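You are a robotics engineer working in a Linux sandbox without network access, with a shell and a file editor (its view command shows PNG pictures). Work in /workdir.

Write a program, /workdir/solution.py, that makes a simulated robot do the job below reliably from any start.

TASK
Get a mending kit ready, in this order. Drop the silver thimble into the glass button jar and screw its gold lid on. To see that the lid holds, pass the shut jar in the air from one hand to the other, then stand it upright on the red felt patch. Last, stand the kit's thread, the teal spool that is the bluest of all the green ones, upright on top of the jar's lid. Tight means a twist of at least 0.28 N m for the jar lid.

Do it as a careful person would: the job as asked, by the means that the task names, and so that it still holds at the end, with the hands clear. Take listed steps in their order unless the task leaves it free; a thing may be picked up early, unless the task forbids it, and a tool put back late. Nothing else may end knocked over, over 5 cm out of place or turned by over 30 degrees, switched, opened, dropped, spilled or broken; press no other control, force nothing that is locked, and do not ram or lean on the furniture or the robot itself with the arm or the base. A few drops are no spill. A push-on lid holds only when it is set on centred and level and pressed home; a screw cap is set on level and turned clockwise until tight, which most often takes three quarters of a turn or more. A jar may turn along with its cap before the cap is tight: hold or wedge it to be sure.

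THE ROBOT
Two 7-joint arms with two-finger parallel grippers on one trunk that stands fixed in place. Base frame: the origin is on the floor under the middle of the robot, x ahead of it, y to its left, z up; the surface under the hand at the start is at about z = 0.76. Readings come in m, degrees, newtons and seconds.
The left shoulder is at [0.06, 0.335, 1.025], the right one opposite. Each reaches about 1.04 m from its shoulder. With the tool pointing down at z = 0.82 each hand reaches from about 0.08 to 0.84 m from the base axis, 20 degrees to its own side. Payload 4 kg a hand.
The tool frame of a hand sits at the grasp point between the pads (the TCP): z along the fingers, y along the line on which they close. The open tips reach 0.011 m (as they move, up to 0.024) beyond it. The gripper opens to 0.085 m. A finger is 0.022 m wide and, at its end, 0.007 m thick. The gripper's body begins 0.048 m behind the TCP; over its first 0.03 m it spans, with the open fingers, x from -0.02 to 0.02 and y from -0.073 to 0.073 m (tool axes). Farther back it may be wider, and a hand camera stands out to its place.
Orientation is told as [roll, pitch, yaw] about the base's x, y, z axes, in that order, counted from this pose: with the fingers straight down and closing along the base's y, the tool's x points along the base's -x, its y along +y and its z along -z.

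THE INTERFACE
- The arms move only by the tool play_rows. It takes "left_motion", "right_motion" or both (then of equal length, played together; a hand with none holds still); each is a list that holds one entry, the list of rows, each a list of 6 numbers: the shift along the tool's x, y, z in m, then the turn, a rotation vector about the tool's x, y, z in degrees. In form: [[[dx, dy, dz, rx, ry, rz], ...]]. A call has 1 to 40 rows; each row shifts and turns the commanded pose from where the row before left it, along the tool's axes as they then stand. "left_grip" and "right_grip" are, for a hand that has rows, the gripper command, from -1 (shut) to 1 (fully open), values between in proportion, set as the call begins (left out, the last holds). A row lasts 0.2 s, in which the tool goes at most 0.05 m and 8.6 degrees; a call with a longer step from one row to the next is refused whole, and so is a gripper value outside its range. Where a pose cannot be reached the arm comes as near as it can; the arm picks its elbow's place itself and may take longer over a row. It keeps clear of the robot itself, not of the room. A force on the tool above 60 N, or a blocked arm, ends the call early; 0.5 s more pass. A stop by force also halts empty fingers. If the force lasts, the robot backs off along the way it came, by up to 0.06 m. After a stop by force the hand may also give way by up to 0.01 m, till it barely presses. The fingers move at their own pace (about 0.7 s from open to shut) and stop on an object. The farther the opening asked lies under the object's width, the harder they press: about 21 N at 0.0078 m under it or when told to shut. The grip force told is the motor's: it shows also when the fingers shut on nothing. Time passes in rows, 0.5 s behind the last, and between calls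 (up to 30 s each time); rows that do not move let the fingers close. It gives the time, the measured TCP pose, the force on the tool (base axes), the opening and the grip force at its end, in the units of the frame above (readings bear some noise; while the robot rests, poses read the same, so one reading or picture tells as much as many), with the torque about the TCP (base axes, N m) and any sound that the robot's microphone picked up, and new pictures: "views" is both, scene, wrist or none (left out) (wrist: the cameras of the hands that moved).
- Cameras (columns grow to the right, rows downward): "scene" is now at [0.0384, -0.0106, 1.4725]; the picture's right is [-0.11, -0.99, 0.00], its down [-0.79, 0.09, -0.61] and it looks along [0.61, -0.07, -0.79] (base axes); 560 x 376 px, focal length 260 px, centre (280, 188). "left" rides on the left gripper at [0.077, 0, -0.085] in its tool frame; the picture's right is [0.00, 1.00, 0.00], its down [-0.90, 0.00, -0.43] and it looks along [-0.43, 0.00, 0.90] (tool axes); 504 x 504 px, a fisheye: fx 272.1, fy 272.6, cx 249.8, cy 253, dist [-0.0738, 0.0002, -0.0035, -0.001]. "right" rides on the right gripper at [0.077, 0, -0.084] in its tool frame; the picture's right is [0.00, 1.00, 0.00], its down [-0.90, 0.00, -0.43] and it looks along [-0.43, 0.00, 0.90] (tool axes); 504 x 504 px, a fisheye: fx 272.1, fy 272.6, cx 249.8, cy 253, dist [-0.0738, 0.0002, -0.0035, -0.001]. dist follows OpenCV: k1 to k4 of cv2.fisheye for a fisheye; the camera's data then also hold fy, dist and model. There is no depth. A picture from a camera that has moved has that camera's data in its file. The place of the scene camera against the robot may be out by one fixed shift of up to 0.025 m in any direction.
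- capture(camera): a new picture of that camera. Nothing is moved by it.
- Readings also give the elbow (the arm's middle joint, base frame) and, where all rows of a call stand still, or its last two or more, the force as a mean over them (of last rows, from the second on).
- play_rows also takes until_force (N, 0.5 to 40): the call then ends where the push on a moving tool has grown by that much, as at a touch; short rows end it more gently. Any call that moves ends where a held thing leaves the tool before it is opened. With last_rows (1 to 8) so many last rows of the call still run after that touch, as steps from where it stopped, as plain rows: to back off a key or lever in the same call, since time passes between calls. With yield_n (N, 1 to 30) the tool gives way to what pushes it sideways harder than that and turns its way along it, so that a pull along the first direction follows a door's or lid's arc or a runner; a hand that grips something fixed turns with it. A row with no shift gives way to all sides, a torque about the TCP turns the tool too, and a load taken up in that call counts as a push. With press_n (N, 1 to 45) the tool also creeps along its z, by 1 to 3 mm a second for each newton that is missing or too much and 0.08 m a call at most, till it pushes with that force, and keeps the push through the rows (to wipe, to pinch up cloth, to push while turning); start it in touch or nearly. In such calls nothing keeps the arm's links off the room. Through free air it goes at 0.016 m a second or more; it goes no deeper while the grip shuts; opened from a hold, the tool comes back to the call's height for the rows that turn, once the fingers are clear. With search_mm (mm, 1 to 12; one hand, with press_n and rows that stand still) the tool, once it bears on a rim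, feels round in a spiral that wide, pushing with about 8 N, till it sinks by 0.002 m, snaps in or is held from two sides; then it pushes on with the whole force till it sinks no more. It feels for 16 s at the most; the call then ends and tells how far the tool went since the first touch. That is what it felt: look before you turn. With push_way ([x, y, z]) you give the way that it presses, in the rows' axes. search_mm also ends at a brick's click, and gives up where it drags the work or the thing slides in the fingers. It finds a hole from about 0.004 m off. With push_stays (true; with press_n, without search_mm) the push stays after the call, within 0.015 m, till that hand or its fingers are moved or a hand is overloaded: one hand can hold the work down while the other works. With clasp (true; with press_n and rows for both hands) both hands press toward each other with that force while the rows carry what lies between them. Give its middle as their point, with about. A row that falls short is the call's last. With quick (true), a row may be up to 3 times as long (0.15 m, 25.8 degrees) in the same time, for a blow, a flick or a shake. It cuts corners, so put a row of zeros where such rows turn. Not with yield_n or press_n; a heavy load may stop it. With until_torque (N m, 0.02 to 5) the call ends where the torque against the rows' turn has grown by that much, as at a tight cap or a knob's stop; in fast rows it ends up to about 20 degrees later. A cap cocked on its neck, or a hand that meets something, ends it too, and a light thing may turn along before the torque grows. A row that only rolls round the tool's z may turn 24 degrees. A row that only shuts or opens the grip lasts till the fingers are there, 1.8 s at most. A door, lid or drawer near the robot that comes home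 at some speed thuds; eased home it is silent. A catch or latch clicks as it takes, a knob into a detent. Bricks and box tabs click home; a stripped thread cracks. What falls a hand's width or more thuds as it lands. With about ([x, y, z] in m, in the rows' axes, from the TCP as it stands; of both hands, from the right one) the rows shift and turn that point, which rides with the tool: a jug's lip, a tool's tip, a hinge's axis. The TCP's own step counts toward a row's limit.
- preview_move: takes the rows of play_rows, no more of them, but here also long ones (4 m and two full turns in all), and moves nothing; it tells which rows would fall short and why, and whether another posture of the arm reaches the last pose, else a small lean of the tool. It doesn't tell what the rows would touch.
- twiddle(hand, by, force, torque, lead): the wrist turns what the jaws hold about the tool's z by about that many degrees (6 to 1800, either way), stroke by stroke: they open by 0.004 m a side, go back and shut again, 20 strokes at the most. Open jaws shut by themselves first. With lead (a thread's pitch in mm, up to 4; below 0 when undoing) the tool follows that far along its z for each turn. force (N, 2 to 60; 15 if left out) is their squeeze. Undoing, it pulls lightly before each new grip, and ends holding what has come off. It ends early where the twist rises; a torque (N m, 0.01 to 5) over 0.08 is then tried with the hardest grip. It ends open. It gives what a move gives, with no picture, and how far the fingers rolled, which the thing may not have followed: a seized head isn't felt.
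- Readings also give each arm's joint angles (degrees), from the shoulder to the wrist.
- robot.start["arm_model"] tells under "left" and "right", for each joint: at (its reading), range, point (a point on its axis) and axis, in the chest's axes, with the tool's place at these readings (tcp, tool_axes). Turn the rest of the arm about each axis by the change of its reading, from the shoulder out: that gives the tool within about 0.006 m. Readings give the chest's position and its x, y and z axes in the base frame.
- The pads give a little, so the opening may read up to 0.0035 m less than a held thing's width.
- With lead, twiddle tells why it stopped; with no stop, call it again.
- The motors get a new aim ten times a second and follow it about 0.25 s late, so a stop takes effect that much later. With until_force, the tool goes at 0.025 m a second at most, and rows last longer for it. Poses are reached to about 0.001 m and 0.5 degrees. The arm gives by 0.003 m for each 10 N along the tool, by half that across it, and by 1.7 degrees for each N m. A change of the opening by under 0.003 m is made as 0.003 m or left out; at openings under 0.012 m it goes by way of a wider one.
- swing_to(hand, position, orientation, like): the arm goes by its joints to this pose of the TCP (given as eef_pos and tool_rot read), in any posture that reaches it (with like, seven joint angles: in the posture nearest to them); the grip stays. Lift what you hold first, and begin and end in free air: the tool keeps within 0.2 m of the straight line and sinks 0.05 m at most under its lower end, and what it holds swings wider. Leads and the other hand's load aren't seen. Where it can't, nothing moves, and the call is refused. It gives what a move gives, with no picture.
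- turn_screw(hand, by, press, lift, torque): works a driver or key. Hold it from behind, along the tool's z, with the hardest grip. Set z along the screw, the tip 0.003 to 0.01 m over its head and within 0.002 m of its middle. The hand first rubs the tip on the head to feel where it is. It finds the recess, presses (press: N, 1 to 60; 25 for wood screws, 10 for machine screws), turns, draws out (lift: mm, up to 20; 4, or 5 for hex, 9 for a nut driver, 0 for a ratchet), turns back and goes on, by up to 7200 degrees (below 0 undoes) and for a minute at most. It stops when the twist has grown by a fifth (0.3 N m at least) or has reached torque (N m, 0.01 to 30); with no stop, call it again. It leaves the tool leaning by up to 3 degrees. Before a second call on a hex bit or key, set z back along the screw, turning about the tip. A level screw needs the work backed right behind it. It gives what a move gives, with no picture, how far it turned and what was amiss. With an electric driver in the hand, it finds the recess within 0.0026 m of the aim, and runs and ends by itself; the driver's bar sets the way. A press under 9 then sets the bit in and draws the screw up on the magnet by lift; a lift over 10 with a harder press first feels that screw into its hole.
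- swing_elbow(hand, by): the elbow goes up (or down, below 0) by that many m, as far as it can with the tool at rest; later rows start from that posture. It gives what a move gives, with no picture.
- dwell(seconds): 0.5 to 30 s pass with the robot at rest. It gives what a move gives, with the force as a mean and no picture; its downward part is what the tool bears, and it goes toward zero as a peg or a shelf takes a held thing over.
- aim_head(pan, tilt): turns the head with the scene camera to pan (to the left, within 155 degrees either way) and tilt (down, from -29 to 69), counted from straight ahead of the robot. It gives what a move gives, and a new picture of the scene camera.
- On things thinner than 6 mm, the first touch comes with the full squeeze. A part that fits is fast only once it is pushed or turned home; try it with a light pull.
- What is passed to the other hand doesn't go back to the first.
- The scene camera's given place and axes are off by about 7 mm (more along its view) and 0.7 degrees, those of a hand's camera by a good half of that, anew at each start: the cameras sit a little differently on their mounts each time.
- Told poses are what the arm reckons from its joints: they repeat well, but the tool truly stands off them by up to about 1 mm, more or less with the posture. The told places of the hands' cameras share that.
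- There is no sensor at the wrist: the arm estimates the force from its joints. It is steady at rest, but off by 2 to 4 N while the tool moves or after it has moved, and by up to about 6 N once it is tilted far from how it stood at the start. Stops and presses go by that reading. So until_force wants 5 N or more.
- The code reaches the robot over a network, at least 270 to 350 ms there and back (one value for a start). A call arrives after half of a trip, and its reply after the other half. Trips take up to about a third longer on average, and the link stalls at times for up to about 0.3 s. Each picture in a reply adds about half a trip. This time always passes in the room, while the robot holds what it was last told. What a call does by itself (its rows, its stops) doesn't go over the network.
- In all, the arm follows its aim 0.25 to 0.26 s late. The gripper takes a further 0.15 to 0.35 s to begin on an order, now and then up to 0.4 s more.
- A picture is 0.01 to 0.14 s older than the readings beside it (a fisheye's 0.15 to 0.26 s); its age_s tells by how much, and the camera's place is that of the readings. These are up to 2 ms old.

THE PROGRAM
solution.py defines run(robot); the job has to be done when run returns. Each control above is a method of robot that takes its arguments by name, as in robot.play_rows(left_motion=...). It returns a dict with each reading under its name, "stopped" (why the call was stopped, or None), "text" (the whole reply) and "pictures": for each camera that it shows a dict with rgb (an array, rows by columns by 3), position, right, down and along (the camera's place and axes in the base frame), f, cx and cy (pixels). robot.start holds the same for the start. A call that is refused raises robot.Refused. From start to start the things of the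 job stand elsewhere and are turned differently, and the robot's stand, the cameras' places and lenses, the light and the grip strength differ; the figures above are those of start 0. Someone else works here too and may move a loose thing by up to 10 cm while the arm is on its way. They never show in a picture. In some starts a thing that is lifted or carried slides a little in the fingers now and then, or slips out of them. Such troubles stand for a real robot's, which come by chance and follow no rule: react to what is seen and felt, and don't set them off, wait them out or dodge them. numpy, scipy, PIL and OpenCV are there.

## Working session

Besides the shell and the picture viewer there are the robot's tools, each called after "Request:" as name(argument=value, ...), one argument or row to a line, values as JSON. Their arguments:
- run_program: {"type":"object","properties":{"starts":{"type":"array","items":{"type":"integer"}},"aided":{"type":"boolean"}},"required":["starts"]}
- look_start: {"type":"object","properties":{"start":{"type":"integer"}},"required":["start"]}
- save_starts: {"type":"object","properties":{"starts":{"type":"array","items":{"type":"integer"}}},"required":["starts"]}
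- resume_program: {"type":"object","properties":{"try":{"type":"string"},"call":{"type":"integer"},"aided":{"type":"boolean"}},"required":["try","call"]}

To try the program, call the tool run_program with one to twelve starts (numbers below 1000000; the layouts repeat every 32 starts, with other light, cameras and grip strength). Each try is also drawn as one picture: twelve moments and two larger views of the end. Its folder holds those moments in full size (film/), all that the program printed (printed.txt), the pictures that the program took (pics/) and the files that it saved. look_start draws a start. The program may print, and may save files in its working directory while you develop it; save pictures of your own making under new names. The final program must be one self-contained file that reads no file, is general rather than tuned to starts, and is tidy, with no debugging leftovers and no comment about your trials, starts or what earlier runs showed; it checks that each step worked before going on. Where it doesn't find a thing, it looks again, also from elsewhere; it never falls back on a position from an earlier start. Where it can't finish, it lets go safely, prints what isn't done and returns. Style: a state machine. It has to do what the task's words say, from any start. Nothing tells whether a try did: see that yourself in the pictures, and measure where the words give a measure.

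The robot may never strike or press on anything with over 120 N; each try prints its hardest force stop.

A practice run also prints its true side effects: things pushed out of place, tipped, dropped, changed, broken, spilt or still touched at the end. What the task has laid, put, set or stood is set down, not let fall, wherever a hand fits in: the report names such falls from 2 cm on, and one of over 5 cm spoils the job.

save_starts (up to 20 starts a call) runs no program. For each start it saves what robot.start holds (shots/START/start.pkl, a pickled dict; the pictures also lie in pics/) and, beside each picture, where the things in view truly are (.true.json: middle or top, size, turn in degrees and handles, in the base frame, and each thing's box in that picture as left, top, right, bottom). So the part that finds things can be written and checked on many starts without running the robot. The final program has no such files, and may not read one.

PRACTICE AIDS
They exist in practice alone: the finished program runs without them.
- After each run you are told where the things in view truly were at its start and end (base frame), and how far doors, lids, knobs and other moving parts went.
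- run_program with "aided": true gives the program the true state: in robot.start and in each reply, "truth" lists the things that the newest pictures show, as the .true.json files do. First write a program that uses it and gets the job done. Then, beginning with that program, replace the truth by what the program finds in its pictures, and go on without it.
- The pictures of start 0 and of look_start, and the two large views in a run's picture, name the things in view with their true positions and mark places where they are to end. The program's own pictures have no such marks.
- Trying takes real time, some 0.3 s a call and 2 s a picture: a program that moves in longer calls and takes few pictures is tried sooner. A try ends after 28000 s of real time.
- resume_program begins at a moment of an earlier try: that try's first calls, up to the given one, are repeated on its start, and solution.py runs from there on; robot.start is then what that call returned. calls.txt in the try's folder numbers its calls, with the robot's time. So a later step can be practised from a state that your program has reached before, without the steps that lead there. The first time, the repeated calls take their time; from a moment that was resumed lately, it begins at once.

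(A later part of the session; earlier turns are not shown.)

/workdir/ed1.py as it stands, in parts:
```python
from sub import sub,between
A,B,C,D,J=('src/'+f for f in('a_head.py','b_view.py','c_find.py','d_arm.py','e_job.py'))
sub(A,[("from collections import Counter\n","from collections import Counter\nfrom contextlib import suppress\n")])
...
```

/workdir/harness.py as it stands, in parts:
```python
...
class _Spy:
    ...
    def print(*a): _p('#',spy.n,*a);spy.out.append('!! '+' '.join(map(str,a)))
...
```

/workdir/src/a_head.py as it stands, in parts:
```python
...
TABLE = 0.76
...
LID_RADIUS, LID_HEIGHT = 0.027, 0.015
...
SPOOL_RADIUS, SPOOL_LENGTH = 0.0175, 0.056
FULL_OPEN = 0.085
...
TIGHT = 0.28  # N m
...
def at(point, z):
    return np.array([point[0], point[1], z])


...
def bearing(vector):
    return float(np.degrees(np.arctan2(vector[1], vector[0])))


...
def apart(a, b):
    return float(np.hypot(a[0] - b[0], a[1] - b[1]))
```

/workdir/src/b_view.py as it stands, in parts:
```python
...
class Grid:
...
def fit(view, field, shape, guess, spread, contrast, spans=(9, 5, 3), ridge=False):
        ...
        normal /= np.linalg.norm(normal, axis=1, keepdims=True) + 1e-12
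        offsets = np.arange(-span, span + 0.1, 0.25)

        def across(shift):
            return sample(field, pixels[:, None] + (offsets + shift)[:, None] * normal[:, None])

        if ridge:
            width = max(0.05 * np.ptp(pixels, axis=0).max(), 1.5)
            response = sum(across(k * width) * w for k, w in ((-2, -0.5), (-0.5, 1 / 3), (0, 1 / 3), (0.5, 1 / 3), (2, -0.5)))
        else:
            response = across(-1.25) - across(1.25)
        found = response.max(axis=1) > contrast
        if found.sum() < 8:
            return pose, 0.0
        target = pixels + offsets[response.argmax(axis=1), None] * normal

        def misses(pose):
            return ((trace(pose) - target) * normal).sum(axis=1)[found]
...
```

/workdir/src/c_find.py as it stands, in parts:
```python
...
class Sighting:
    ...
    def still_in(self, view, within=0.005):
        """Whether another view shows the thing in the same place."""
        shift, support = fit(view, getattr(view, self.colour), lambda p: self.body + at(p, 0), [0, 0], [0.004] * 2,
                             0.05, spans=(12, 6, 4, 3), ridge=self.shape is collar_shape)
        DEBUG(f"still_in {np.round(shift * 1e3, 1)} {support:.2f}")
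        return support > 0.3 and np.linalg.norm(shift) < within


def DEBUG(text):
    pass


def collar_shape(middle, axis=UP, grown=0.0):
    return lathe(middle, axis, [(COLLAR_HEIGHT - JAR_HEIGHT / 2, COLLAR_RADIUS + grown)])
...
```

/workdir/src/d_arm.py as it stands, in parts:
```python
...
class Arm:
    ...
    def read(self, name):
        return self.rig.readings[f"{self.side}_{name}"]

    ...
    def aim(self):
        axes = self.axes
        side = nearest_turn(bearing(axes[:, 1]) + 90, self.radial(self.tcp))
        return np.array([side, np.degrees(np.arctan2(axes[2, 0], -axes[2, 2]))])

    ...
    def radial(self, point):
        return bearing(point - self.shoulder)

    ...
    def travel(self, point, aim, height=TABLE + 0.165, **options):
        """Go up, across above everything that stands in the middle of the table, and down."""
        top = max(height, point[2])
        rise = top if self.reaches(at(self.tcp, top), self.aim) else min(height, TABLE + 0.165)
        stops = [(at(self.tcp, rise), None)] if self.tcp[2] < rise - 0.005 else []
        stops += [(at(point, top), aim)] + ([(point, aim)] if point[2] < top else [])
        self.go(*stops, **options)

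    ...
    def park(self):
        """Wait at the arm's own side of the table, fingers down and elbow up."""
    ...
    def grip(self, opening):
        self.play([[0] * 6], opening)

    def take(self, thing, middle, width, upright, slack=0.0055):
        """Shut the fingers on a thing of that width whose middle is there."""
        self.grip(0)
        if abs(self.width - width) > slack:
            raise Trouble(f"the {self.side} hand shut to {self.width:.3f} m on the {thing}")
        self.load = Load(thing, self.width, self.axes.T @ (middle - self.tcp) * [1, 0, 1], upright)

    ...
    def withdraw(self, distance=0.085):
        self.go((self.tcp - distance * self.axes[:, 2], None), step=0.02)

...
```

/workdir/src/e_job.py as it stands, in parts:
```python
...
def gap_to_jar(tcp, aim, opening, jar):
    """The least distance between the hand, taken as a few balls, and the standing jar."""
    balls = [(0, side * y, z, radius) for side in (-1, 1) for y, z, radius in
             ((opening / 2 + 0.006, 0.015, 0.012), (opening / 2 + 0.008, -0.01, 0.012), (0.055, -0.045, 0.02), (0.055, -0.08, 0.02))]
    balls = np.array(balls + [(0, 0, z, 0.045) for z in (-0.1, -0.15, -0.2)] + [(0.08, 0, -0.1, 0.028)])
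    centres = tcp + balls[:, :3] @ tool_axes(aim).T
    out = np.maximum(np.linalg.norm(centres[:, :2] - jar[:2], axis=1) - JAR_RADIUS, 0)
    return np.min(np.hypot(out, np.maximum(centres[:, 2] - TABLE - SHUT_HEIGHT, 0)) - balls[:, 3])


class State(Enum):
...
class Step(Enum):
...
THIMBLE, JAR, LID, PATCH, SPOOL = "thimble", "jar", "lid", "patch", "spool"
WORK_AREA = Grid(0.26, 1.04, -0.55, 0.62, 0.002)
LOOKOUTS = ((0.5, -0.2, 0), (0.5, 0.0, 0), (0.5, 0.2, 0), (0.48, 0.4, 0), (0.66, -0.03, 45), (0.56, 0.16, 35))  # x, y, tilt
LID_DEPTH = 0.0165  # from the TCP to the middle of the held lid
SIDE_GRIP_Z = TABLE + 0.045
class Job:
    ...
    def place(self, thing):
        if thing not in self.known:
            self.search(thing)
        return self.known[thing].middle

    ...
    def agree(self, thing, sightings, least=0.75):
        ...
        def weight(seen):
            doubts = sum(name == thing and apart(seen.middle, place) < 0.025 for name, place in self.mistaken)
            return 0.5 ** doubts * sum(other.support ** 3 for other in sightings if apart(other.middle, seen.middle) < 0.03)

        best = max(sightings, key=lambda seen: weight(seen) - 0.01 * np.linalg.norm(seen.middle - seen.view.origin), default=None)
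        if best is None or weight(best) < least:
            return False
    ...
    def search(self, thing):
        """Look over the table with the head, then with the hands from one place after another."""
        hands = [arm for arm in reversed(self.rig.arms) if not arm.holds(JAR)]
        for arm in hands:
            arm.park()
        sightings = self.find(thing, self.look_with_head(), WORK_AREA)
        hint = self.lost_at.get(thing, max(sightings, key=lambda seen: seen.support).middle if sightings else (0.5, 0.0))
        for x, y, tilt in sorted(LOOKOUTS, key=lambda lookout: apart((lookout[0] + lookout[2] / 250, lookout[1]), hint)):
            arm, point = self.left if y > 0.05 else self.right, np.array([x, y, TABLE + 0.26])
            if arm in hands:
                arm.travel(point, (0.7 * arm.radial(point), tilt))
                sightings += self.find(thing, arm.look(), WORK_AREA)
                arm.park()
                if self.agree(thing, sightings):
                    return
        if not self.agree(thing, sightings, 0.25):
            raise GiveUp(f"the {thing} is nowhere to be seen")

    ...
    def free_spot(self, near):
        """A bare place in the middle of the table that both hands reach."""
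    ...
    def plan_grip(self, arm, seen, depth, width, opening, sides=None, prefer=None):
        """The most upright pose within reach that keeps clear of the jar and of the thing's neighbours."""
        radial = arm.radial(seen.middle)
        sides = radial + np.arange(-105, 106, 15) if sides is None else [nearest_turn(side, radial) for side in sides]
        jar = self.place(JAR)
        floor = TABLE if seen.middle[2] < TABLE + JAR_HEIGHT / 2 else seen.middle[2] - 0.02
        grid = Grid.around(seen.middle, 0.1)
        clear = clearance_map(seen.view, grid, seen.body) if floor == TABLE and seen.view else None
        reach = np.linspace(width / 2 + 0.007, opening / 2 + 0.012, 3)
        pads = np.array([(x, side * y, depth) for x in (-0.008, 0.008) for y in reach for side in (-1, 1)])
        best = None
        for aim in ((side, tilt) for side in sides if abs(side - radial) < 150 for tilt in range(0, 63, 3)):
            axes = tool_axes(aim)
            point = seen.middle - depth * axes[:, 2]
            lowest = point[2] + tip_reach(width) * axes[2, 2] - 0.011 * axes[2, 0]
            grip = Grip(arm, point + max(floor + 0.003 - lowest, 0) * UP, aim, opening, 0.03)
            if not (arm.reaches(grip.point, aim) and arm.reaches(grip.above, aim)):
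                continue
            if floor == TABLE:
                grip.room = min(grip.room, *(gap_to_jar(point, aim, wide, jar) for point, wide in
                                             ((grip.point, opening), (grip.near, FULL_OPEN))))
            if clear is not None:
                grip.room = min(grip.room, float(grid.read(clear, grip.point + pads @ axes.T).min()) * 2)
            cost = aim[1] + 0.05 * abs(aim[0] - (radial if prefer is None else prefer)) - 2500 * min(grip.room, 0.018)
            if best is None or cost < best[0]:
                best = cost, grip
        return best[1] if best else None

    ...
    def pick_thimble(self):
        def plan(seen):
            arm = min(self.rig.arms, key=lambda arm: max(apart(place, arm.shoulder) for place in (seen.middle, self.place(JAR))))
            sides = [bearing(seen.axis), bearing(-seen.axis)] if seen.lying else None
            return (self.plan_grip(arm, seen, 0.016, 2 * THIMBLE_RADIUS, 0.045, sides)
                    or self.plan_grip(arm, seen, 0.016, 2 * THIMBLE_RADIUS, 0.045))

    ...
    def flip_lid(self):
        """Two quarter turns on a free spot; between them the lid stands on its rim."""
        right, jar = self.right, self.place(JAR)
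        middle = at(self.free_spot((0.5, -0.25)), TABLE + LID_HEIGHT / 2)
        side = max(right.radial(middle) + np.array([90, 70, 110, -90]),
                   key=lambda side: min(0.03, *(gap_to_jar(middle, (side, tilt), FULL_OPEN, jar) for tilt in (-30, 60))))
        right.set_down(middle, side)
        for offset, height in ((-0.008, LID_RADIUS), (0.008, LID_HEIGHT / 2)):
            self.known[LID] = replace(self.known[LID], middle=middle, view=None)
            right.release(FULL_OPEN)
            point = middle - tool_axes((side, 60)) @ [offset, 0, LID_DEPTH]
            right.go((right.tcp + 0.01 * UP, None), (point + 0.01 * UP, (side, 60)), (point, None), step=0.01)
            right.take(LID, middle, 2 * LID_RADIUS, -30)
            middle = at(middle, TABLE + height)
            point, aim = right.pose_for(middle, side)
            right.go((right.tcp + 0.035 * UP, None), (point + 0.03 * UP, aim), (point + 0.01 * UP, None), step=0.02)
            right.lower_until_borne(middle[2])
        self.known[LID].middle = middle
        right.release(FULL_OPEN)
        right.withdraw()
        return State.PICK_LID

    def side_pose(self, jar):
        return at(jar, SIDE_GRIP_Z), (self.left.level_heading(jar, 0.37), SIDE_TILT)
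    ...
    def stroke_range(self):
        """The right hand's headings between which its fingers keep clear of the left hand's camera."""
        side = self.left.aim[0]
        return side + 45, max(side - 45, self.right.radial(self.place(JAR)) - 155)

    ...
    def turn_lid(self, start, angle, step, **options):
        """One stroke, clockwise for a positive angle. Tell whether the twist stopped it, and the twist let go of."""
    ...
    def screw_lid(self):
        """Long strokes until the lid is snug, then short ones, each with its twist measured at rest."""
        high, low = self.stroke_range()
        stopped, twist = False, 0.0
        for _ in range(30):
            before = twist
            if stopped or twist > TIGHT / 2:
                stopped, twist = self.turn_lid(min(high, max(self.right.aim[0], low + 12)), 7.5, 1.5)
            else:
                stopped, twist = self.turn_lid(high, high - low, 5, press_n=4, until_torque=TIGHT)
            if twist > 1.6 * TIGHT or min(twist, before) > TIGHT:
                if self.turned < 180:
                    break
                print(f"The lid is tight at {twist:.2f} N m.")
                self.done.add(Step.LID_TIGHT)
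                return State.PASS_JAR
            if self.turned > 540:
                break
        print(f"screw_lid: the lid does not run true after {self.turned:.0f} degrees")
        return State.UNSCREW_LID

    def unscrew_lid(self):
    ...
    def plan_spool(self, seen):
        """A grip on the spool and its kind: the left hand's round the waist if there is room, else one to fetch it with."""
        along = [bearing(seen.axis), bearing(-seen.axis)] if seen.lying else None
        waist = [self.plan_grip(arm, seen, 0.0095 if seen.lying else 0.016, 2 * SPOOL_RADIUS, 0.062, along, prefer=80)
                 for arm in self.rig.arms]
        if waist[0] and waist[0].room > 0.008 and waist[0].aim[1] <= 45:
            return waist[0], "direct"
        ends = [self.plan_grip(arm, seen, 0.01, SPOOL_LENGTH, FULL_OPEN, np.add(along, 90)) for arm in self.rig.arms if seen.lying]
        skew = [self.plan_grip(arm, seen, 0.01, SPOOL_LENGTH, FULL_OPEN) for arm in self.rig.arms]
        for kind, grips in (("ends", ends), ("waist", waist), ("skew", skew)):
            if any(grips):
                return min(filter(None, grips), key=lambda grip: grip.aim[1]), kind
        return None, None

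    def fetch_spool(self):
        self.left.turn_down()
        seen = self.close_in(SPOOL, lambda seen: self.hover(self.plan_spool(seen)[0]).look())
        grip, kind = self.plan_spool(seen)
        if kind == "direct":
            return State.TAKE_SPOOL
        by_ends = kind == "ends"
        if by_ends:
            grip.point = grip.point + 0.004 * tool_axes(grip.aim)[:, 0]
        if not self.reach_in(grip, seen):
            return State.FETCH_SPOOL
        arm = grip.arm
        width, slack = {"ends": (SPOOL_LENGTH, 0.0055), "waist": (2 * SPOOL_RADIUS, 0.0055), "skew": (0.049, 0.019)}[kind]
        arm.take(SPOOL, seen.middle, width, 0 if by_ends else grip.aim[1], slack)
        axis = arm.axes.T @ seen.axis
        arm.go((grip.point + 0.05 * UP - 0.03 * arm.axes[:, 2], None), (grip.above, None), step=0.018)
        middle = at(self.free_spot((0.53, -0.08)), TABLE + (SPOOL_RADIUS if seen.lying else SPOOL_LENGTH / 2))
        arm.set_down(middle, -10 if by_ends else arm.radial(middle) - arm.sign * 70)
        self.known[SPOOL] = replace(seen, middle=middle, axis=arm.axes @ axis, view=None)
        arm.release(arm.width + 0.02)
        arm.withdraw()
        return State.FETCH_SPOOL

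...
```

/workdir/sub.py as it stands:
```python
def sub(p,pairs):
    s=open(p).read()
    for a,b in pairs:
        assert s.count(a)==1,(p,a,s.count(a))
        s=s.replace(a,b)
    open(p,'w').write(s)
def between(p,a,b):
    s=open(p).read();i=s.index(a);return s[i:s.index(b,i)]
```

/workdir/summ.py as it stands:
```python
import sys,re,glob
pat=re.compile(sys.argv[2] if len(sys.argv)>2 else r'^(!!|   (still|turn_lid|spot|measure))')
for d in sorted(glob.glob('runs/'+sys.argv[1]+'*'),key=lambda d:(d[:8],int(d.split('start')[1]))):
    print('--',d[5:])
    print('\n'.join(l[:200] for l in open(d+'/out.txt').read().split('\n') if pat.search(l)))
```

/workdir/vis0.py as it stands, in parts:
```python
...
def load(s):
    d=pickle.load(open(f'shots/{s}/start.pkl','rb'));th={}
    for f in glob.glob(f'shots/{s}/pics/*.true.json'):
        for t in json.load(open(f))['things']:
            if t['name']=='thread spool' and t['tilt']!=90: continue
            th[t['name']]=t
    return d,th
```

Request:
run_program(
  starts=[49,45,54],
  aided=true,
)

```text
start 49: the program ran to its end; ended at 233 s after 119 calls; force stops 0; side effects: button jar is still touched; picture: runs/017_start49/film.png
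truly, at the start (base frame, m): thimble middle [0.563, -0.185, 0.771], turned -147.0 degrees; button jar middle [0.584, 0.102, 0.809], turned 87.0 degrees; felt patch middle [0.416, 0.166, 0.761], turned 108.0 degrees; thread spool middle [0.858, -0.011, 0.778], turned 31.0 degrees; jar lid middle [0.47, -0.25, 0.767], turned -90.0 degrees; button middle [0.572, 0.109, 0.769], turned -153.0 degrees; button middle [0.583, 0.088, 0.769], turned -113.0 degrees; button middle [0.596, 0.108, 0.769], turned -73.0 degrees; moss green thread spool middle [0.668, 0.128, 0.775], turned 34.0 degrees; lint roller middle [0.719, 0.246, 0.785], turned 1.0 degrees; forest green thread spool middle [0.696, 0.145, 0.775], turned 33.0 degrees
truly, at the end (base frame, m): thimble middle [0.538, -0.047, 0.782], turned -149.0 degrees; button jar middle [0.536, -0.047, 0.809], turned 68.0 degrees; felt patch middle [0.416, 0.166, 0.761], turned 108.0 degrees; thread spool middle [0.858, -0.011, 0.778], turned 31.0 degrees; jar lid middle [0.536, -0.047, 0.854], turned 6.0 degrees; button middle [0.531, -0.06, 0.77], turned -132.0 degrees; button middle [0.55, -0.045, 0.769], turned -92.0 degrees; button middle [0.545, -0.058, 0.766], turned 148.0 degrees; button middle [0.528, -0.036, 0.769], turned -172.0 degrees; button middle [0.523, -0.049, 0.766], turned 108.0 degrees; button middle [0.541, -0.034, 0.766], turned 68.0 degrees; taped bottle green thread spool middle [0.709, -0.034, 0.777], turned 34.0 degrees; forest green thread spool middle [0.701, 0.044, 0.775], turned 33.0 degrees; taped bottle green thread spool middle [0.736, -0.014, 0.777], turned 34.0 degrees; leaf green thread spool middle [0.74, -0.081, 0.777], turned 33.0 degrees; forest green thread spool middle [0.728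, 0.058, 0.775], turned 33.0 degrees
truly, parts that move: stitch length dial turns from -60 (shut) to 60 (open) degrees: -20 at the start, -20 to -20 on the way, -20 at the end; stitch pattern dial turns from -60 (shut) to 60 (open) degrees: -60 at the start, -60 to -60 on the way, -60 at the end; bobbin winder shaft turns from 0 (shut) to 360 (open) degrees: 0 at the start, 0 to 0 on the way, 0 at the end; handwheel turns from 0 (shut) to 360 (open) degrees: -0 at the start, -0 to -0 on the way, -0 at the end; bobbin winder lever slides from 0 (shut) to 20 (open) mm: 0 at the start, 0 to 0 on the way, 0 at the end; power switch slides from 0 (shut) to 22 (open) mm: 0 at the start, 0 to 0 on the way, 0 at the end; speed slider slides from 0 (shut) to 40 (open) mm: 0 at the start, 0 to 0 on the way, 0 at the end
# 79 The lid is tight at 0.47 N m.
# 119 The mending kit is ready.

start 45: the program ran to its end; ended at 210 s after 104 calls; force stops 0; side effects: button jar is still touched; picture: runs/017_start45/film.png
truly, at the start (base frame, m): thimble middle [0.657, 0.224, 0.771], turned -63.0 degrees; button jar middle [0.536, -0.081, 0.809], turned -88.0 degrees; felt patch middle [0.553, 0.046, 0.761], turned 54.0 degrees; thread spool middle [0.908, 0.039, 0.778], turned 31.0 degrees; jar lid middle [0.52, -0.2, 0.767], turned -90.0 degrees; moss green thread spool middle [0.718, 0.178, 0.775], turned 34.0 degrees; button middle [0.548, -0.088, 0.769], turned 32.0 degrees
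truly, at the end (base frame, m): thimble middle [0.529, -0.081, 0.782], turned -127.0 degrees; button jar middle [0.533, -0.078, 0.809], turned -96.0 degrees; felt patch middle [0.553, 0.046, 0.761], turned 54.0 degrees; thread spool middle [0.908, 0.039, 0.778], turned 31.0 degrees; jar lid middle [0.533, -0.078, 0.854], turned 3.0 degrees; button middle [0.544, -0.087, 0.77], turned 24.0 degrees; button middle [0.52, -0.085, 0.77], turned 104.0 degrees; button middle [0.545, -0.073, 0.766], turned -56.0 degrees; button middle [0.521, -0.071, 0.766], turned -16.0 degrees; button middle [0.697, -0.212, 0.766], turned -90.0 degrees; button middle [0.708, -0.239, 0.766], turned -40.0 degrees; taped bottle green thread spool middle [0.759, 0.016, 0.777], turned 34.0 degrees; button middle [0.739, -0.216, 0.766], turned 60.0 degrees; button tray middle [0.72, -0.25, 0.769], turned -87.0 degrees; leaf green thread spool middle [0.79, -0.031, 0.777], turned 33.0 degrees; button middle [0.724, -0.262, 0.766], turned 110.0 degrees
truly, parts that move: stitch length dial turns from -60 (shut) to 60 (open) degrees: -20 at the start, -20 to -20 on the way, -20 at the end; stitch pattern dial turns from -60 (shut) to 60 (open) degrees: -60 at the start, -60 to -60 on the way, -60 at the end; handwheel turns from 0 (shut) to 360 (open) degrees: -0 at the start, -0 to -0 on the way, -0 at the end; bobbin winder shaft turns from 0 (shut) to 360 (open) degrees: 0 at the start, 0 to 0 on the way, 0 at the end; power switch slides from 0 (shut) to 22 (open) mm: 0 at the start, 0 to 0 on the way, 0 at the end; bobbin winder lever slides from 0 (shut) to 20 (open) mm: 0 at the start, 0 to 0 on the way, 0 at the end; speed slider slides from 0 (shut) to 40 (open) mm: 0 at the start, 0 to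 0 on the way, 0 at the end; lint roller drum turns from 0 (shut) to 360 (open) degrees: 0 at the start, 0 to 0 on the way, 0 at the end
# 66 The lid is tight at 0.48 N m.
# 104 The mending kit is ready.

start 54: the program ran to its end; ended at 232 s after 118 calls; force stops 0; side effects: button jar is still touched; picture: runs/017_start54/film.png
truly, at the start (base frame, m): thimble middle [0.458, 0.096, 0.771], turned -178.0 degrees; button jar middle [0.427, 0.028, 0.809], turned -143.0 degrees; felt patch middle [0.434, 0.34, 0.761], turned 170.0 degrees; thread spool middle [0.858, 0.039, 0.778], turned 31.0 degrees; jar lid middle [0.47, -0.2, 0.767], turned -90.0 degrees; button middle [0.429, 0.014, 0.769], turned -23.0 degrees; button middle [0.44, 0.022, 0.766], turned -103.0 degrees; button middle [0.414, 0.033, 0.769], turned 57.0 degrees; button middle [0.438, 0.036, 0.769], turned 17.0 degrees; button middle [0.425, 0.042, 0.766], turned -63.0 degrees; button middle [0.647, -0.212, 0.766], turned -90.0 degrees; button middle [0.658, -0.239, 0.766], turned -40.0 degrees; button middle [0.649, -0.287, 0.766], turned 10.0 degrees; button tray middle [0.67, -0.25, 0.769], turned -87.0 degrees; button middle [0.689, -0.216, 0.766], turned 60.0 degrees; button middle [0.674, -0.262, 0.766], turned 110.0 degrees
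truly, at the end (base frame, m): thimble middle [0.422, 0.047, 0.78], turned 178.0 degrees; button jar middle [0.427, 0.028, 0.809], turned -144.0 degrees; felt patch middle [0.434, 0.34, 0.761], turned 170.0 degrees; thread spool middle [0.858, 0.039, 0.778], turned 31.0 degrees; jar lid middle [0.427, 0.028, 0.854], turned -18.0 degrees; button middle [0.414, 0.031, 0.769], turned 56.0 degrees; button middle [0.44, 0.036, 0.769], turned 16.0 degrees; button middle [0.43, 0.014, 0.769], turned -23.0 degrees; button middle [0.426, 0.042, 0.766], turned -64.0 degrees; button middle [0.417, 0.02, 0.766], turned -144.0 degrees; button middle [0.441, 0.023, 0.766], turned -103.0 degrees; forest green thread spool middle [0.701, 0.094, 0.775], turned 33.0 degrees; taped bottle green thread spool middle [0.709, 0.016, 0.777], turned 34.0 degrees; moss green thread spool middle [0.668, 0.178, 0.775], turned 34.0 degrees; taped bottle green thread spool middle [0.736, 0.036, 0.777], turned 34.0 degrees; forest green thread spool middle [0.728, 0.108, 0.775], turned 33.0 degrees
truly, parts that move: stitch length dial turns from -60 (shut) to 60 (open) degrees: -20 at the start, -20 to -20 on the way, -20 at the end; stitch pattern dial turns from -60 (shut) to 60 (open) degrees: -60 at the start, -60 to -60 on the way, -60 at the end; handwheel turns from 0 (shut) to 360 (open) degrees: -0 at the start, -0 to -0 on the way, -0 at the end; bobbin winder shaft turns from 0 (shut) to 360 (open) degrees: 0 at the start, 0 to 0 on the way, 0 at the end; power switch slides from 0 (shut) to 22 (open) mm: 0 at the start, 0 to 0 on the way, 0 at the end
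# 80 The lid is tight at 0.38 N m.
# 118 The mending kit is ready.
```

```bash
cd /workdir && python3 summ.py 017 '^XX|heard|^!!' | cut -c1-60; python3 summ.py 017 'turn_lid' | awk '/^--/{printf "\n%s ",$2;next}{gsub(/np.float64|turn_lid|turned/,"");printf "%s;",$0}' | sed 's/  */ /g; s/\([0-9]\.[0-9][0-9]\)[0-9]*/\1/g; s/False/F/g; s/True/T/g' | cut -c1-200; grep -h heard runs/017*/out.txt | sed 's/.*\[\(.heard.*\)/\1/' | sort | uniq -c
```

```text
-- 017_start45
21 l play_ t50.1 [0.5331, -0.0842, 0.8868] q[36, 52, -12, 55
!! The lid is tight at 0.48 N m.
XX 271 0.44 lid 12.0 jar -89.0
XX 276 1.39 lid 10.0 jar -89.0
XX 280 1.59 lid 10.0 jar -89.0
XX 284 1.73 lid 9.0 jar -90.0
XX 289 1.70 lid 8.0 jar -91.0
XX 293 1.89 lid 7.0 jar -92.0
XX 298 1.44 lid 5.0 jar -93.0
XX 303 1.41 lid 4.0 jar -95.0
XX 308 1.39 lid 3.0 jar -96.0
!! The mending kit is ready.
-- 017_start49
!! The lid is tight at 0.47 N m.
XX 274 1.08 lid 17.0 jar 80.0
XX 281 0.65 lid 13.0 jar 75.0
XX 287 0.79 lid 8.0 jar 71.0
XX 292 1.23 lid 6.0 jar 69.0
XX 297 1.25 lid 6.0 jar 69.0
XX 302 1.16 lid 6.0 jar 69.0
XX 307 1.13 lid 6.0 jar 68.0
XX 312 1.27 lid 6.0 jar 68.0
XX 317 1.30 lid 6.0 jar 68.0
!! The mending kit is ready.
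-- 017_start54
22 l play_ t49.2 [0.4261, 0.0289, 0.8892] q[27, 33, -19, 94,
!! The lid is tight at 0.38 N m.
XX 267 0.46 lid -13.0 jar -144.0
XX 274 0.44 lid -18.0 jar -144.0
XX 280 0.58 lid -18.0 jar -144.0
XX 286 0.45 lid -18.0 jar -144.0
XX 292 0.71 lid -18.0 jar -144.0
XX 298 0.77 lid -18.0 jar -144.0
XX 304 0.59 lid -18.0 jar -144.0
XX 310 0.79 lid -18.0 jar -144.0
XX 317 0.69 lid -18.0 jar -144.0
!! The mending kit is ready.

017_start45 (F, 0.07) 90; (F, 0.09) 180; (T, -0.32) 257; (F, 0.48) 264; (F, 0.44) 271; (F, 1.39) 276; (F, 1.59) 280; (F, 1.73) 284; (F, 1.7) 289; (F, 1.89) 293; (F, 1.44) 298; (F, 1.41) 303; (F, 1.39)
017_start49 (T, -0.02) 18; (F, 0.04) 26; (F, 0.05) 116; (F, -0.01) 205; (T, -0.35) 256; (F, 0.35) 262; (F, 0.47) 269; (F, 1.08) 274; (F, 0.64) 281; (F, 0.79) 287; (F, 1.23) 292; (F, 1.25) 297; (F, 1.1
017_start54 (F, 0.06) 60; (F, 0.04) 120; (F, 0.09) 180; (F, 0.07) 240; (T, -0.15) 247; (F, 0.35) 254; (F, 0.38) 261; (F, 0.46) 267; (F, 0.44) 274; (F, 0.58) 280; (F, 0.45) 286; (F, 0.71) 292; (F, 0.77
      2 'heard: thud']
```

```bash
cd /workdir && cat > ed2.py <<'E'
from sub import sub,between
A,B,C,D,J=('src/'+f for f in('a_head.py','b_view.py','c_find.py','d_arm.py','e_job.py'))
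sub(J,[(between(J,'''        """Long strokes until the lid is snug''','''        print(f"screw_lid: the lid does'''),
'''        """Long strokes until the lid is snug, then short ones, each with its twist measured at rest."""
        high, low = self.stroke_range()
        snug, twists = False, [0.0] * 4
        for _ in range(36):
            if snug:
                twist = self.turn_lid(min(high, max(self.right.aim[0], low + 12)), 7.5, 1.5)[1]
                twists = twists[1:] + [twist]
                snug = max(twists[-2:]) > TIGHT / 2
            else:
                stopped, twist = self.turn_lid(high, high - low, 5, press_n=4, until_torque=TIGHT)
                snug = stopped or twist > TIGHT / 2
            if twists[-1] > 2.5 * TIGHT or (min(twists[-1], np.mean(twists) / 1.25) > TIGHT and min(twists) > TIGHT / 2):
                if self.turned < 180:
                    break
                print(f"The lid is tight at {twist:.2f} N m.")
                self.done.add(Step.LID_TIGHT)
                return State.PASS_JAR
            if self.turned > 540:
                break
'''),
('''        right.withdraw()
        return State.PICK_LID
''','''        right.withdraw()
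        right.park()
        return State.PICK_LID
''')])
sub(C,[('''        DEBUG(f"still_in {np.round(shift * 1e3, 1)} {support:.2f}")\n''',''),('''def DEBUG(text):
    pass


''','')])
E
python3 ed2.py && ./build.sh final && awk 'length>120{print FILENAME":"FNR": "length}' src/*.py
```

```text
1390 solution.py
src/b_view.py:168: 126
src/e_job.py:23: 133
src/e_job.py:63: 124
src/e_job.py:139: 124
src/e_job.py:141: 130
src/e_job.py:157: 121
src/e_job.py:158: 121
src/e_job.py:272: 129
src/e_job.py:317: 127
src/e_job.py:339: 121
src/e_job.py:456: 121
src/e_job.py:521: 124
src/e_job.py:527: 131
src/e_job.py:546: 122
```

```bash
cd /workdir && cat > ed3.py <<'E'
from sub import sub,between
A,B,C,D,J=('src/'+f for f in('a_head.py','b_view.py','c_find.py','d_arm.py','e_job.py'))
sub(B,[('''            response = sum(across(k * width) * w for k, w in ((-2, -0.5), (-0.5, 1 / 3), (0, 1 / 3), (0.5, 1 / 3), (2, -0.5)))
''','''            crest = (across(-width / 2) + across(0) + across(width / 2)) / 3
            response = crest - (across(-2 * width) + across(2 * width)) / 2
''')])
sub(J,[(between(J,"    balls = [(0, side * y","    balls = np.array("),
'''    finger = [(opening / 2 + 0.006, 0.015, 0.012), (opening / 2 + 0.008, -0.01, 0.012),
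              (0.055, -0.045, 0.02), (0.055, -0.08, 0.02)]
    balls = [(0, side * y, z, radius) for side in (-1, 1) for y, z, radius in finger]
'''),
('''LOOKOUTS = ((0.5, -0.2, 0), (0.5, 0.0, 0), (0.5, 0.2, 0), (0.48, 0.4, 0), (0.66, -0.03, 45), (0.56, 0.16, 35))  # x, y, tilt
''','''LOOKOUTS = ((0.5, -0.2, 0), (0.5, 0.0, 0), (0.5, 0.2, 0), (0.48, 0.4, 0),  # x, y and tilt of a searching hand
            (0.66, -0.03, 45), (0.56, 0.16, 35))
'''),
('''            return 0.5 ** doubts * sum(other.support ** 3 for other in sightings if apart(other.middle, seen.middle) < 0.03)

        best = max(sightings, key=lambda seen: weight(seen) - 0.01 * np.linalg.norm(seen.middle - seen.view.origin), default=None)
''','''            backing = sum(other.support ** 3 for other in sightings if apart(other.middle, seen.middle) < 0.03)
            return backing * 0.5 ** doubts

        best = max(sightings, default=None,
                   key=lambda seen: weight(seen) - 0.01 * np.linalg.norm(seen.middle - seen.view.origin))
'''),
('''        hint = self.lost_at.get(thing, max(sightings, key=lambda seen: seen.support).middle if sightings else (0.5, 0.0))
        for x, y, tilt in sorted(LOOKOUTS, key=lambda lookout: apart((lookout[0] + lookout[2] / 250, lookout[1]), hint)):
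''','''        likely = max(sightings, key=lambda seen: seen.support).middle if sightings else (0.5, 0.0)
        hint = self.lost_at.get(thing, likely)
        for x, y, tilt in sorted(LOOKOUTS, key=lambda post: apart((post[0] + post[2] / 250, post[1]), hint)):
'''),
('''            arm = min(self.rig.arms, key=lambda arm: max(apart(place, arm.shoulder) for place in (seen.middle, self.place(JAR))))
''','''            jar = self.place(JAR)
            arm = min(self.rig.arms, key=lambda arm: max(apart(seen.middle, arm.shoulder), apart(jar, arm.shoulder)))
'''),
('''        jar = self.place(JAR)
        self.right.travel(np.array([0.5, min(-0.3, jar[1] - 0.17), TABLE + 0.165]), (-30, self.right.load.upright), step=0.025)
''','''        point = np.array([0.5, min(-0.3, self.place(JAR)[1] - 0.17), TABLE + 0.165])
        self.right.travel(point, (-30, self.right.load.upright), step=0.025)
'''),
('''        right, jar = self.right, self.place(JAR)
        middle = at(self.free_spot((0.5, -0.25)), TABLE + LID_HEIGHT / 2)
        side = max(right.radial(middle) + np.array([90, 70, 110, -90]),
                   key=lambda side: min(0.03, *(gap_to_jar(middle, (side, tilt), FULL_OPEN, jar) for tilt in (-30, 60))))
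''','''        def room(side):
            return min(0.03, *(gap_to_jar(middle, (side, tilt), FULL_OPEN, self.place(JAR)) for tilt in (-30, 60)))

        right = self.right
        middle = at(self.free_spot((0.5, -0.25)), TABLE + LID_HEIGHT / 2)
        side = max(right.radial(middle) + np.array([90, 70, 110, -90]), key=room)
'''),
('''            if twists[-1] > 2.5 * TIGHT or (min(twists[-1], np.mean(twists) / 1.25) > TIGHT and min(twists) > TIGHT / 2):
''','''            steadily_tight = twists[-1] > TIGHT and np.mean(twists) > 1.25 * TIGHT and min(twists) > TIGHT / 2
            if steadily_tight or twists[-1] > 2.5 * TIGHT:
'''),
(between(J,'''        """A grip on the spool and its kind''','''        skew = ['''),
'''        """A grip on the spool and its kind: the left hand's round the waist, or else one to fetch it nearer with."""
        along = [bearing(seen.axis), bearing(-seen.axis)] if seen.lying else None
        depth = 0.0095 if seen.lying else 0.016
        waist = [self.plan_grip(arm, seen, depth, 2 * SPOOL_RADIUS, 0.062, along, prefer=80) for arm in self.rig.arms]
        if waist[0] and waist[0].room > 0.008 and waist[0].aim[1] <= 45:
            return waist[0], "direct"
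        ends = [self.plan_grip(arm, seen, 0.01, SPOOL_LENGTH, FULL_OPEN, np.add(along, 90))
                for arm in self.rig.arms if seen.lying]
'''),
('''        width, slack = {"ends": (SPOOL_LENGTH, 0.0055), "waist": (2 * SPOOL_RADIUS, 0.0055), "skew": (0.049, 0.019)}[kind]
        arm.take(SPOOL, seen.middle, width, 0 if by_ends else grip.aim[1], slack)
''','''        if by_ends:
            arm.take(SPOOL, seen.middle, SPOOL_LENGTH, 0)
        elif kind == "waist":
            arm.take(SPOOL, seen.middle, 2 * SPOOL_RADIUS, grip.aim[1])
        else:
            arm.take(SPOOL, seen.middle, 0.049, grip.aim[1], slack=0.019)
'''),
])
E
python3 ed3.py && ./build.sh final && awk 'length>120{print FILENAME":"FNR": "length}' src/*.py; python3 - <<'E'
import re,ast,collections
s=open('/workdir/solution.py').read()
t=ast.parse(s)
names=set()
for n in ast.walk(t):
    if isinstance(n,(ast.FunctionDef,ast.ClassDef)): names.add(n.name)
    if isinstance(n,ast.Name) and isinstance(n.ctx,ast.Store): names.add(n.id)
    if isinstance(n,ast.Attribute) and isinstance(n.ctx,ast.Store): names.add(n.attr)
    if isinstance(n,ast.alias): names.add(n.asname or n.name)
c=collections.Counter(re.findall(r'\w+',s))
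print([n for n in names if c[n]<2])
print(re.findall(r'\n\n\n\n',s), [l for l in s.split('\n') if '#' in l])
E
```

```text
1405 solution.py
[]
[] ["COLLAR_RADIUS, COLLAR_HEIGHT = 0.0253, 0.0812  # the gold ring at the foot of the jar's neck", 'SHUT_HEIGHT = 0.101  # the jar with its lid screwed home', 'SIDE_TILT = 77  # of the hand that holds the jar from the side', 'TIGHT = 0.28  # N m', 'TEAL = 0.56  # least blueness of a green that passes for teal', "    colour: str  # the view's field in which the shape shows", "    shape: object  # gives the body's points from middle and axis", '    support: float  # 0 to 1: how well the picture bears it out', '    bored = core.mean(axis=1).min() < 0.68 * np.median(inside)  # as a bobbin or a button is', '            best.support *= min(2 * THIMBLE_RADIUS * pixels / 11, 1)  # from afar any small metal part looks alike', '        self.sideways = False  # wrist bent up, to hold the jar from the side', '    room: float = 0.0  # the least gap between the hand and other things', 'LOOKOUTS = ((0.5, -0.2, 0), (0.5, 0.0, 0), (0.5, 0.2, 0), (0.48, 0.4, 0),  # x, y and tilt of a searching hand', 'LID_DEPTH = 0.0165  # from the TCP to the middle of the held lid', '        self.known = {}  # the latest sighting of each thing', '        self.lost_at = {}  # where a thing was when it went missing', '        self.mistaken = []  # (thing, place) where a close look did not bear a sighting out', '    # Finding things', '    # Gripping from above', '    # States', '        if apart(jar.middle, before) < 0.008:  # the look from above tells the distance better']
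```

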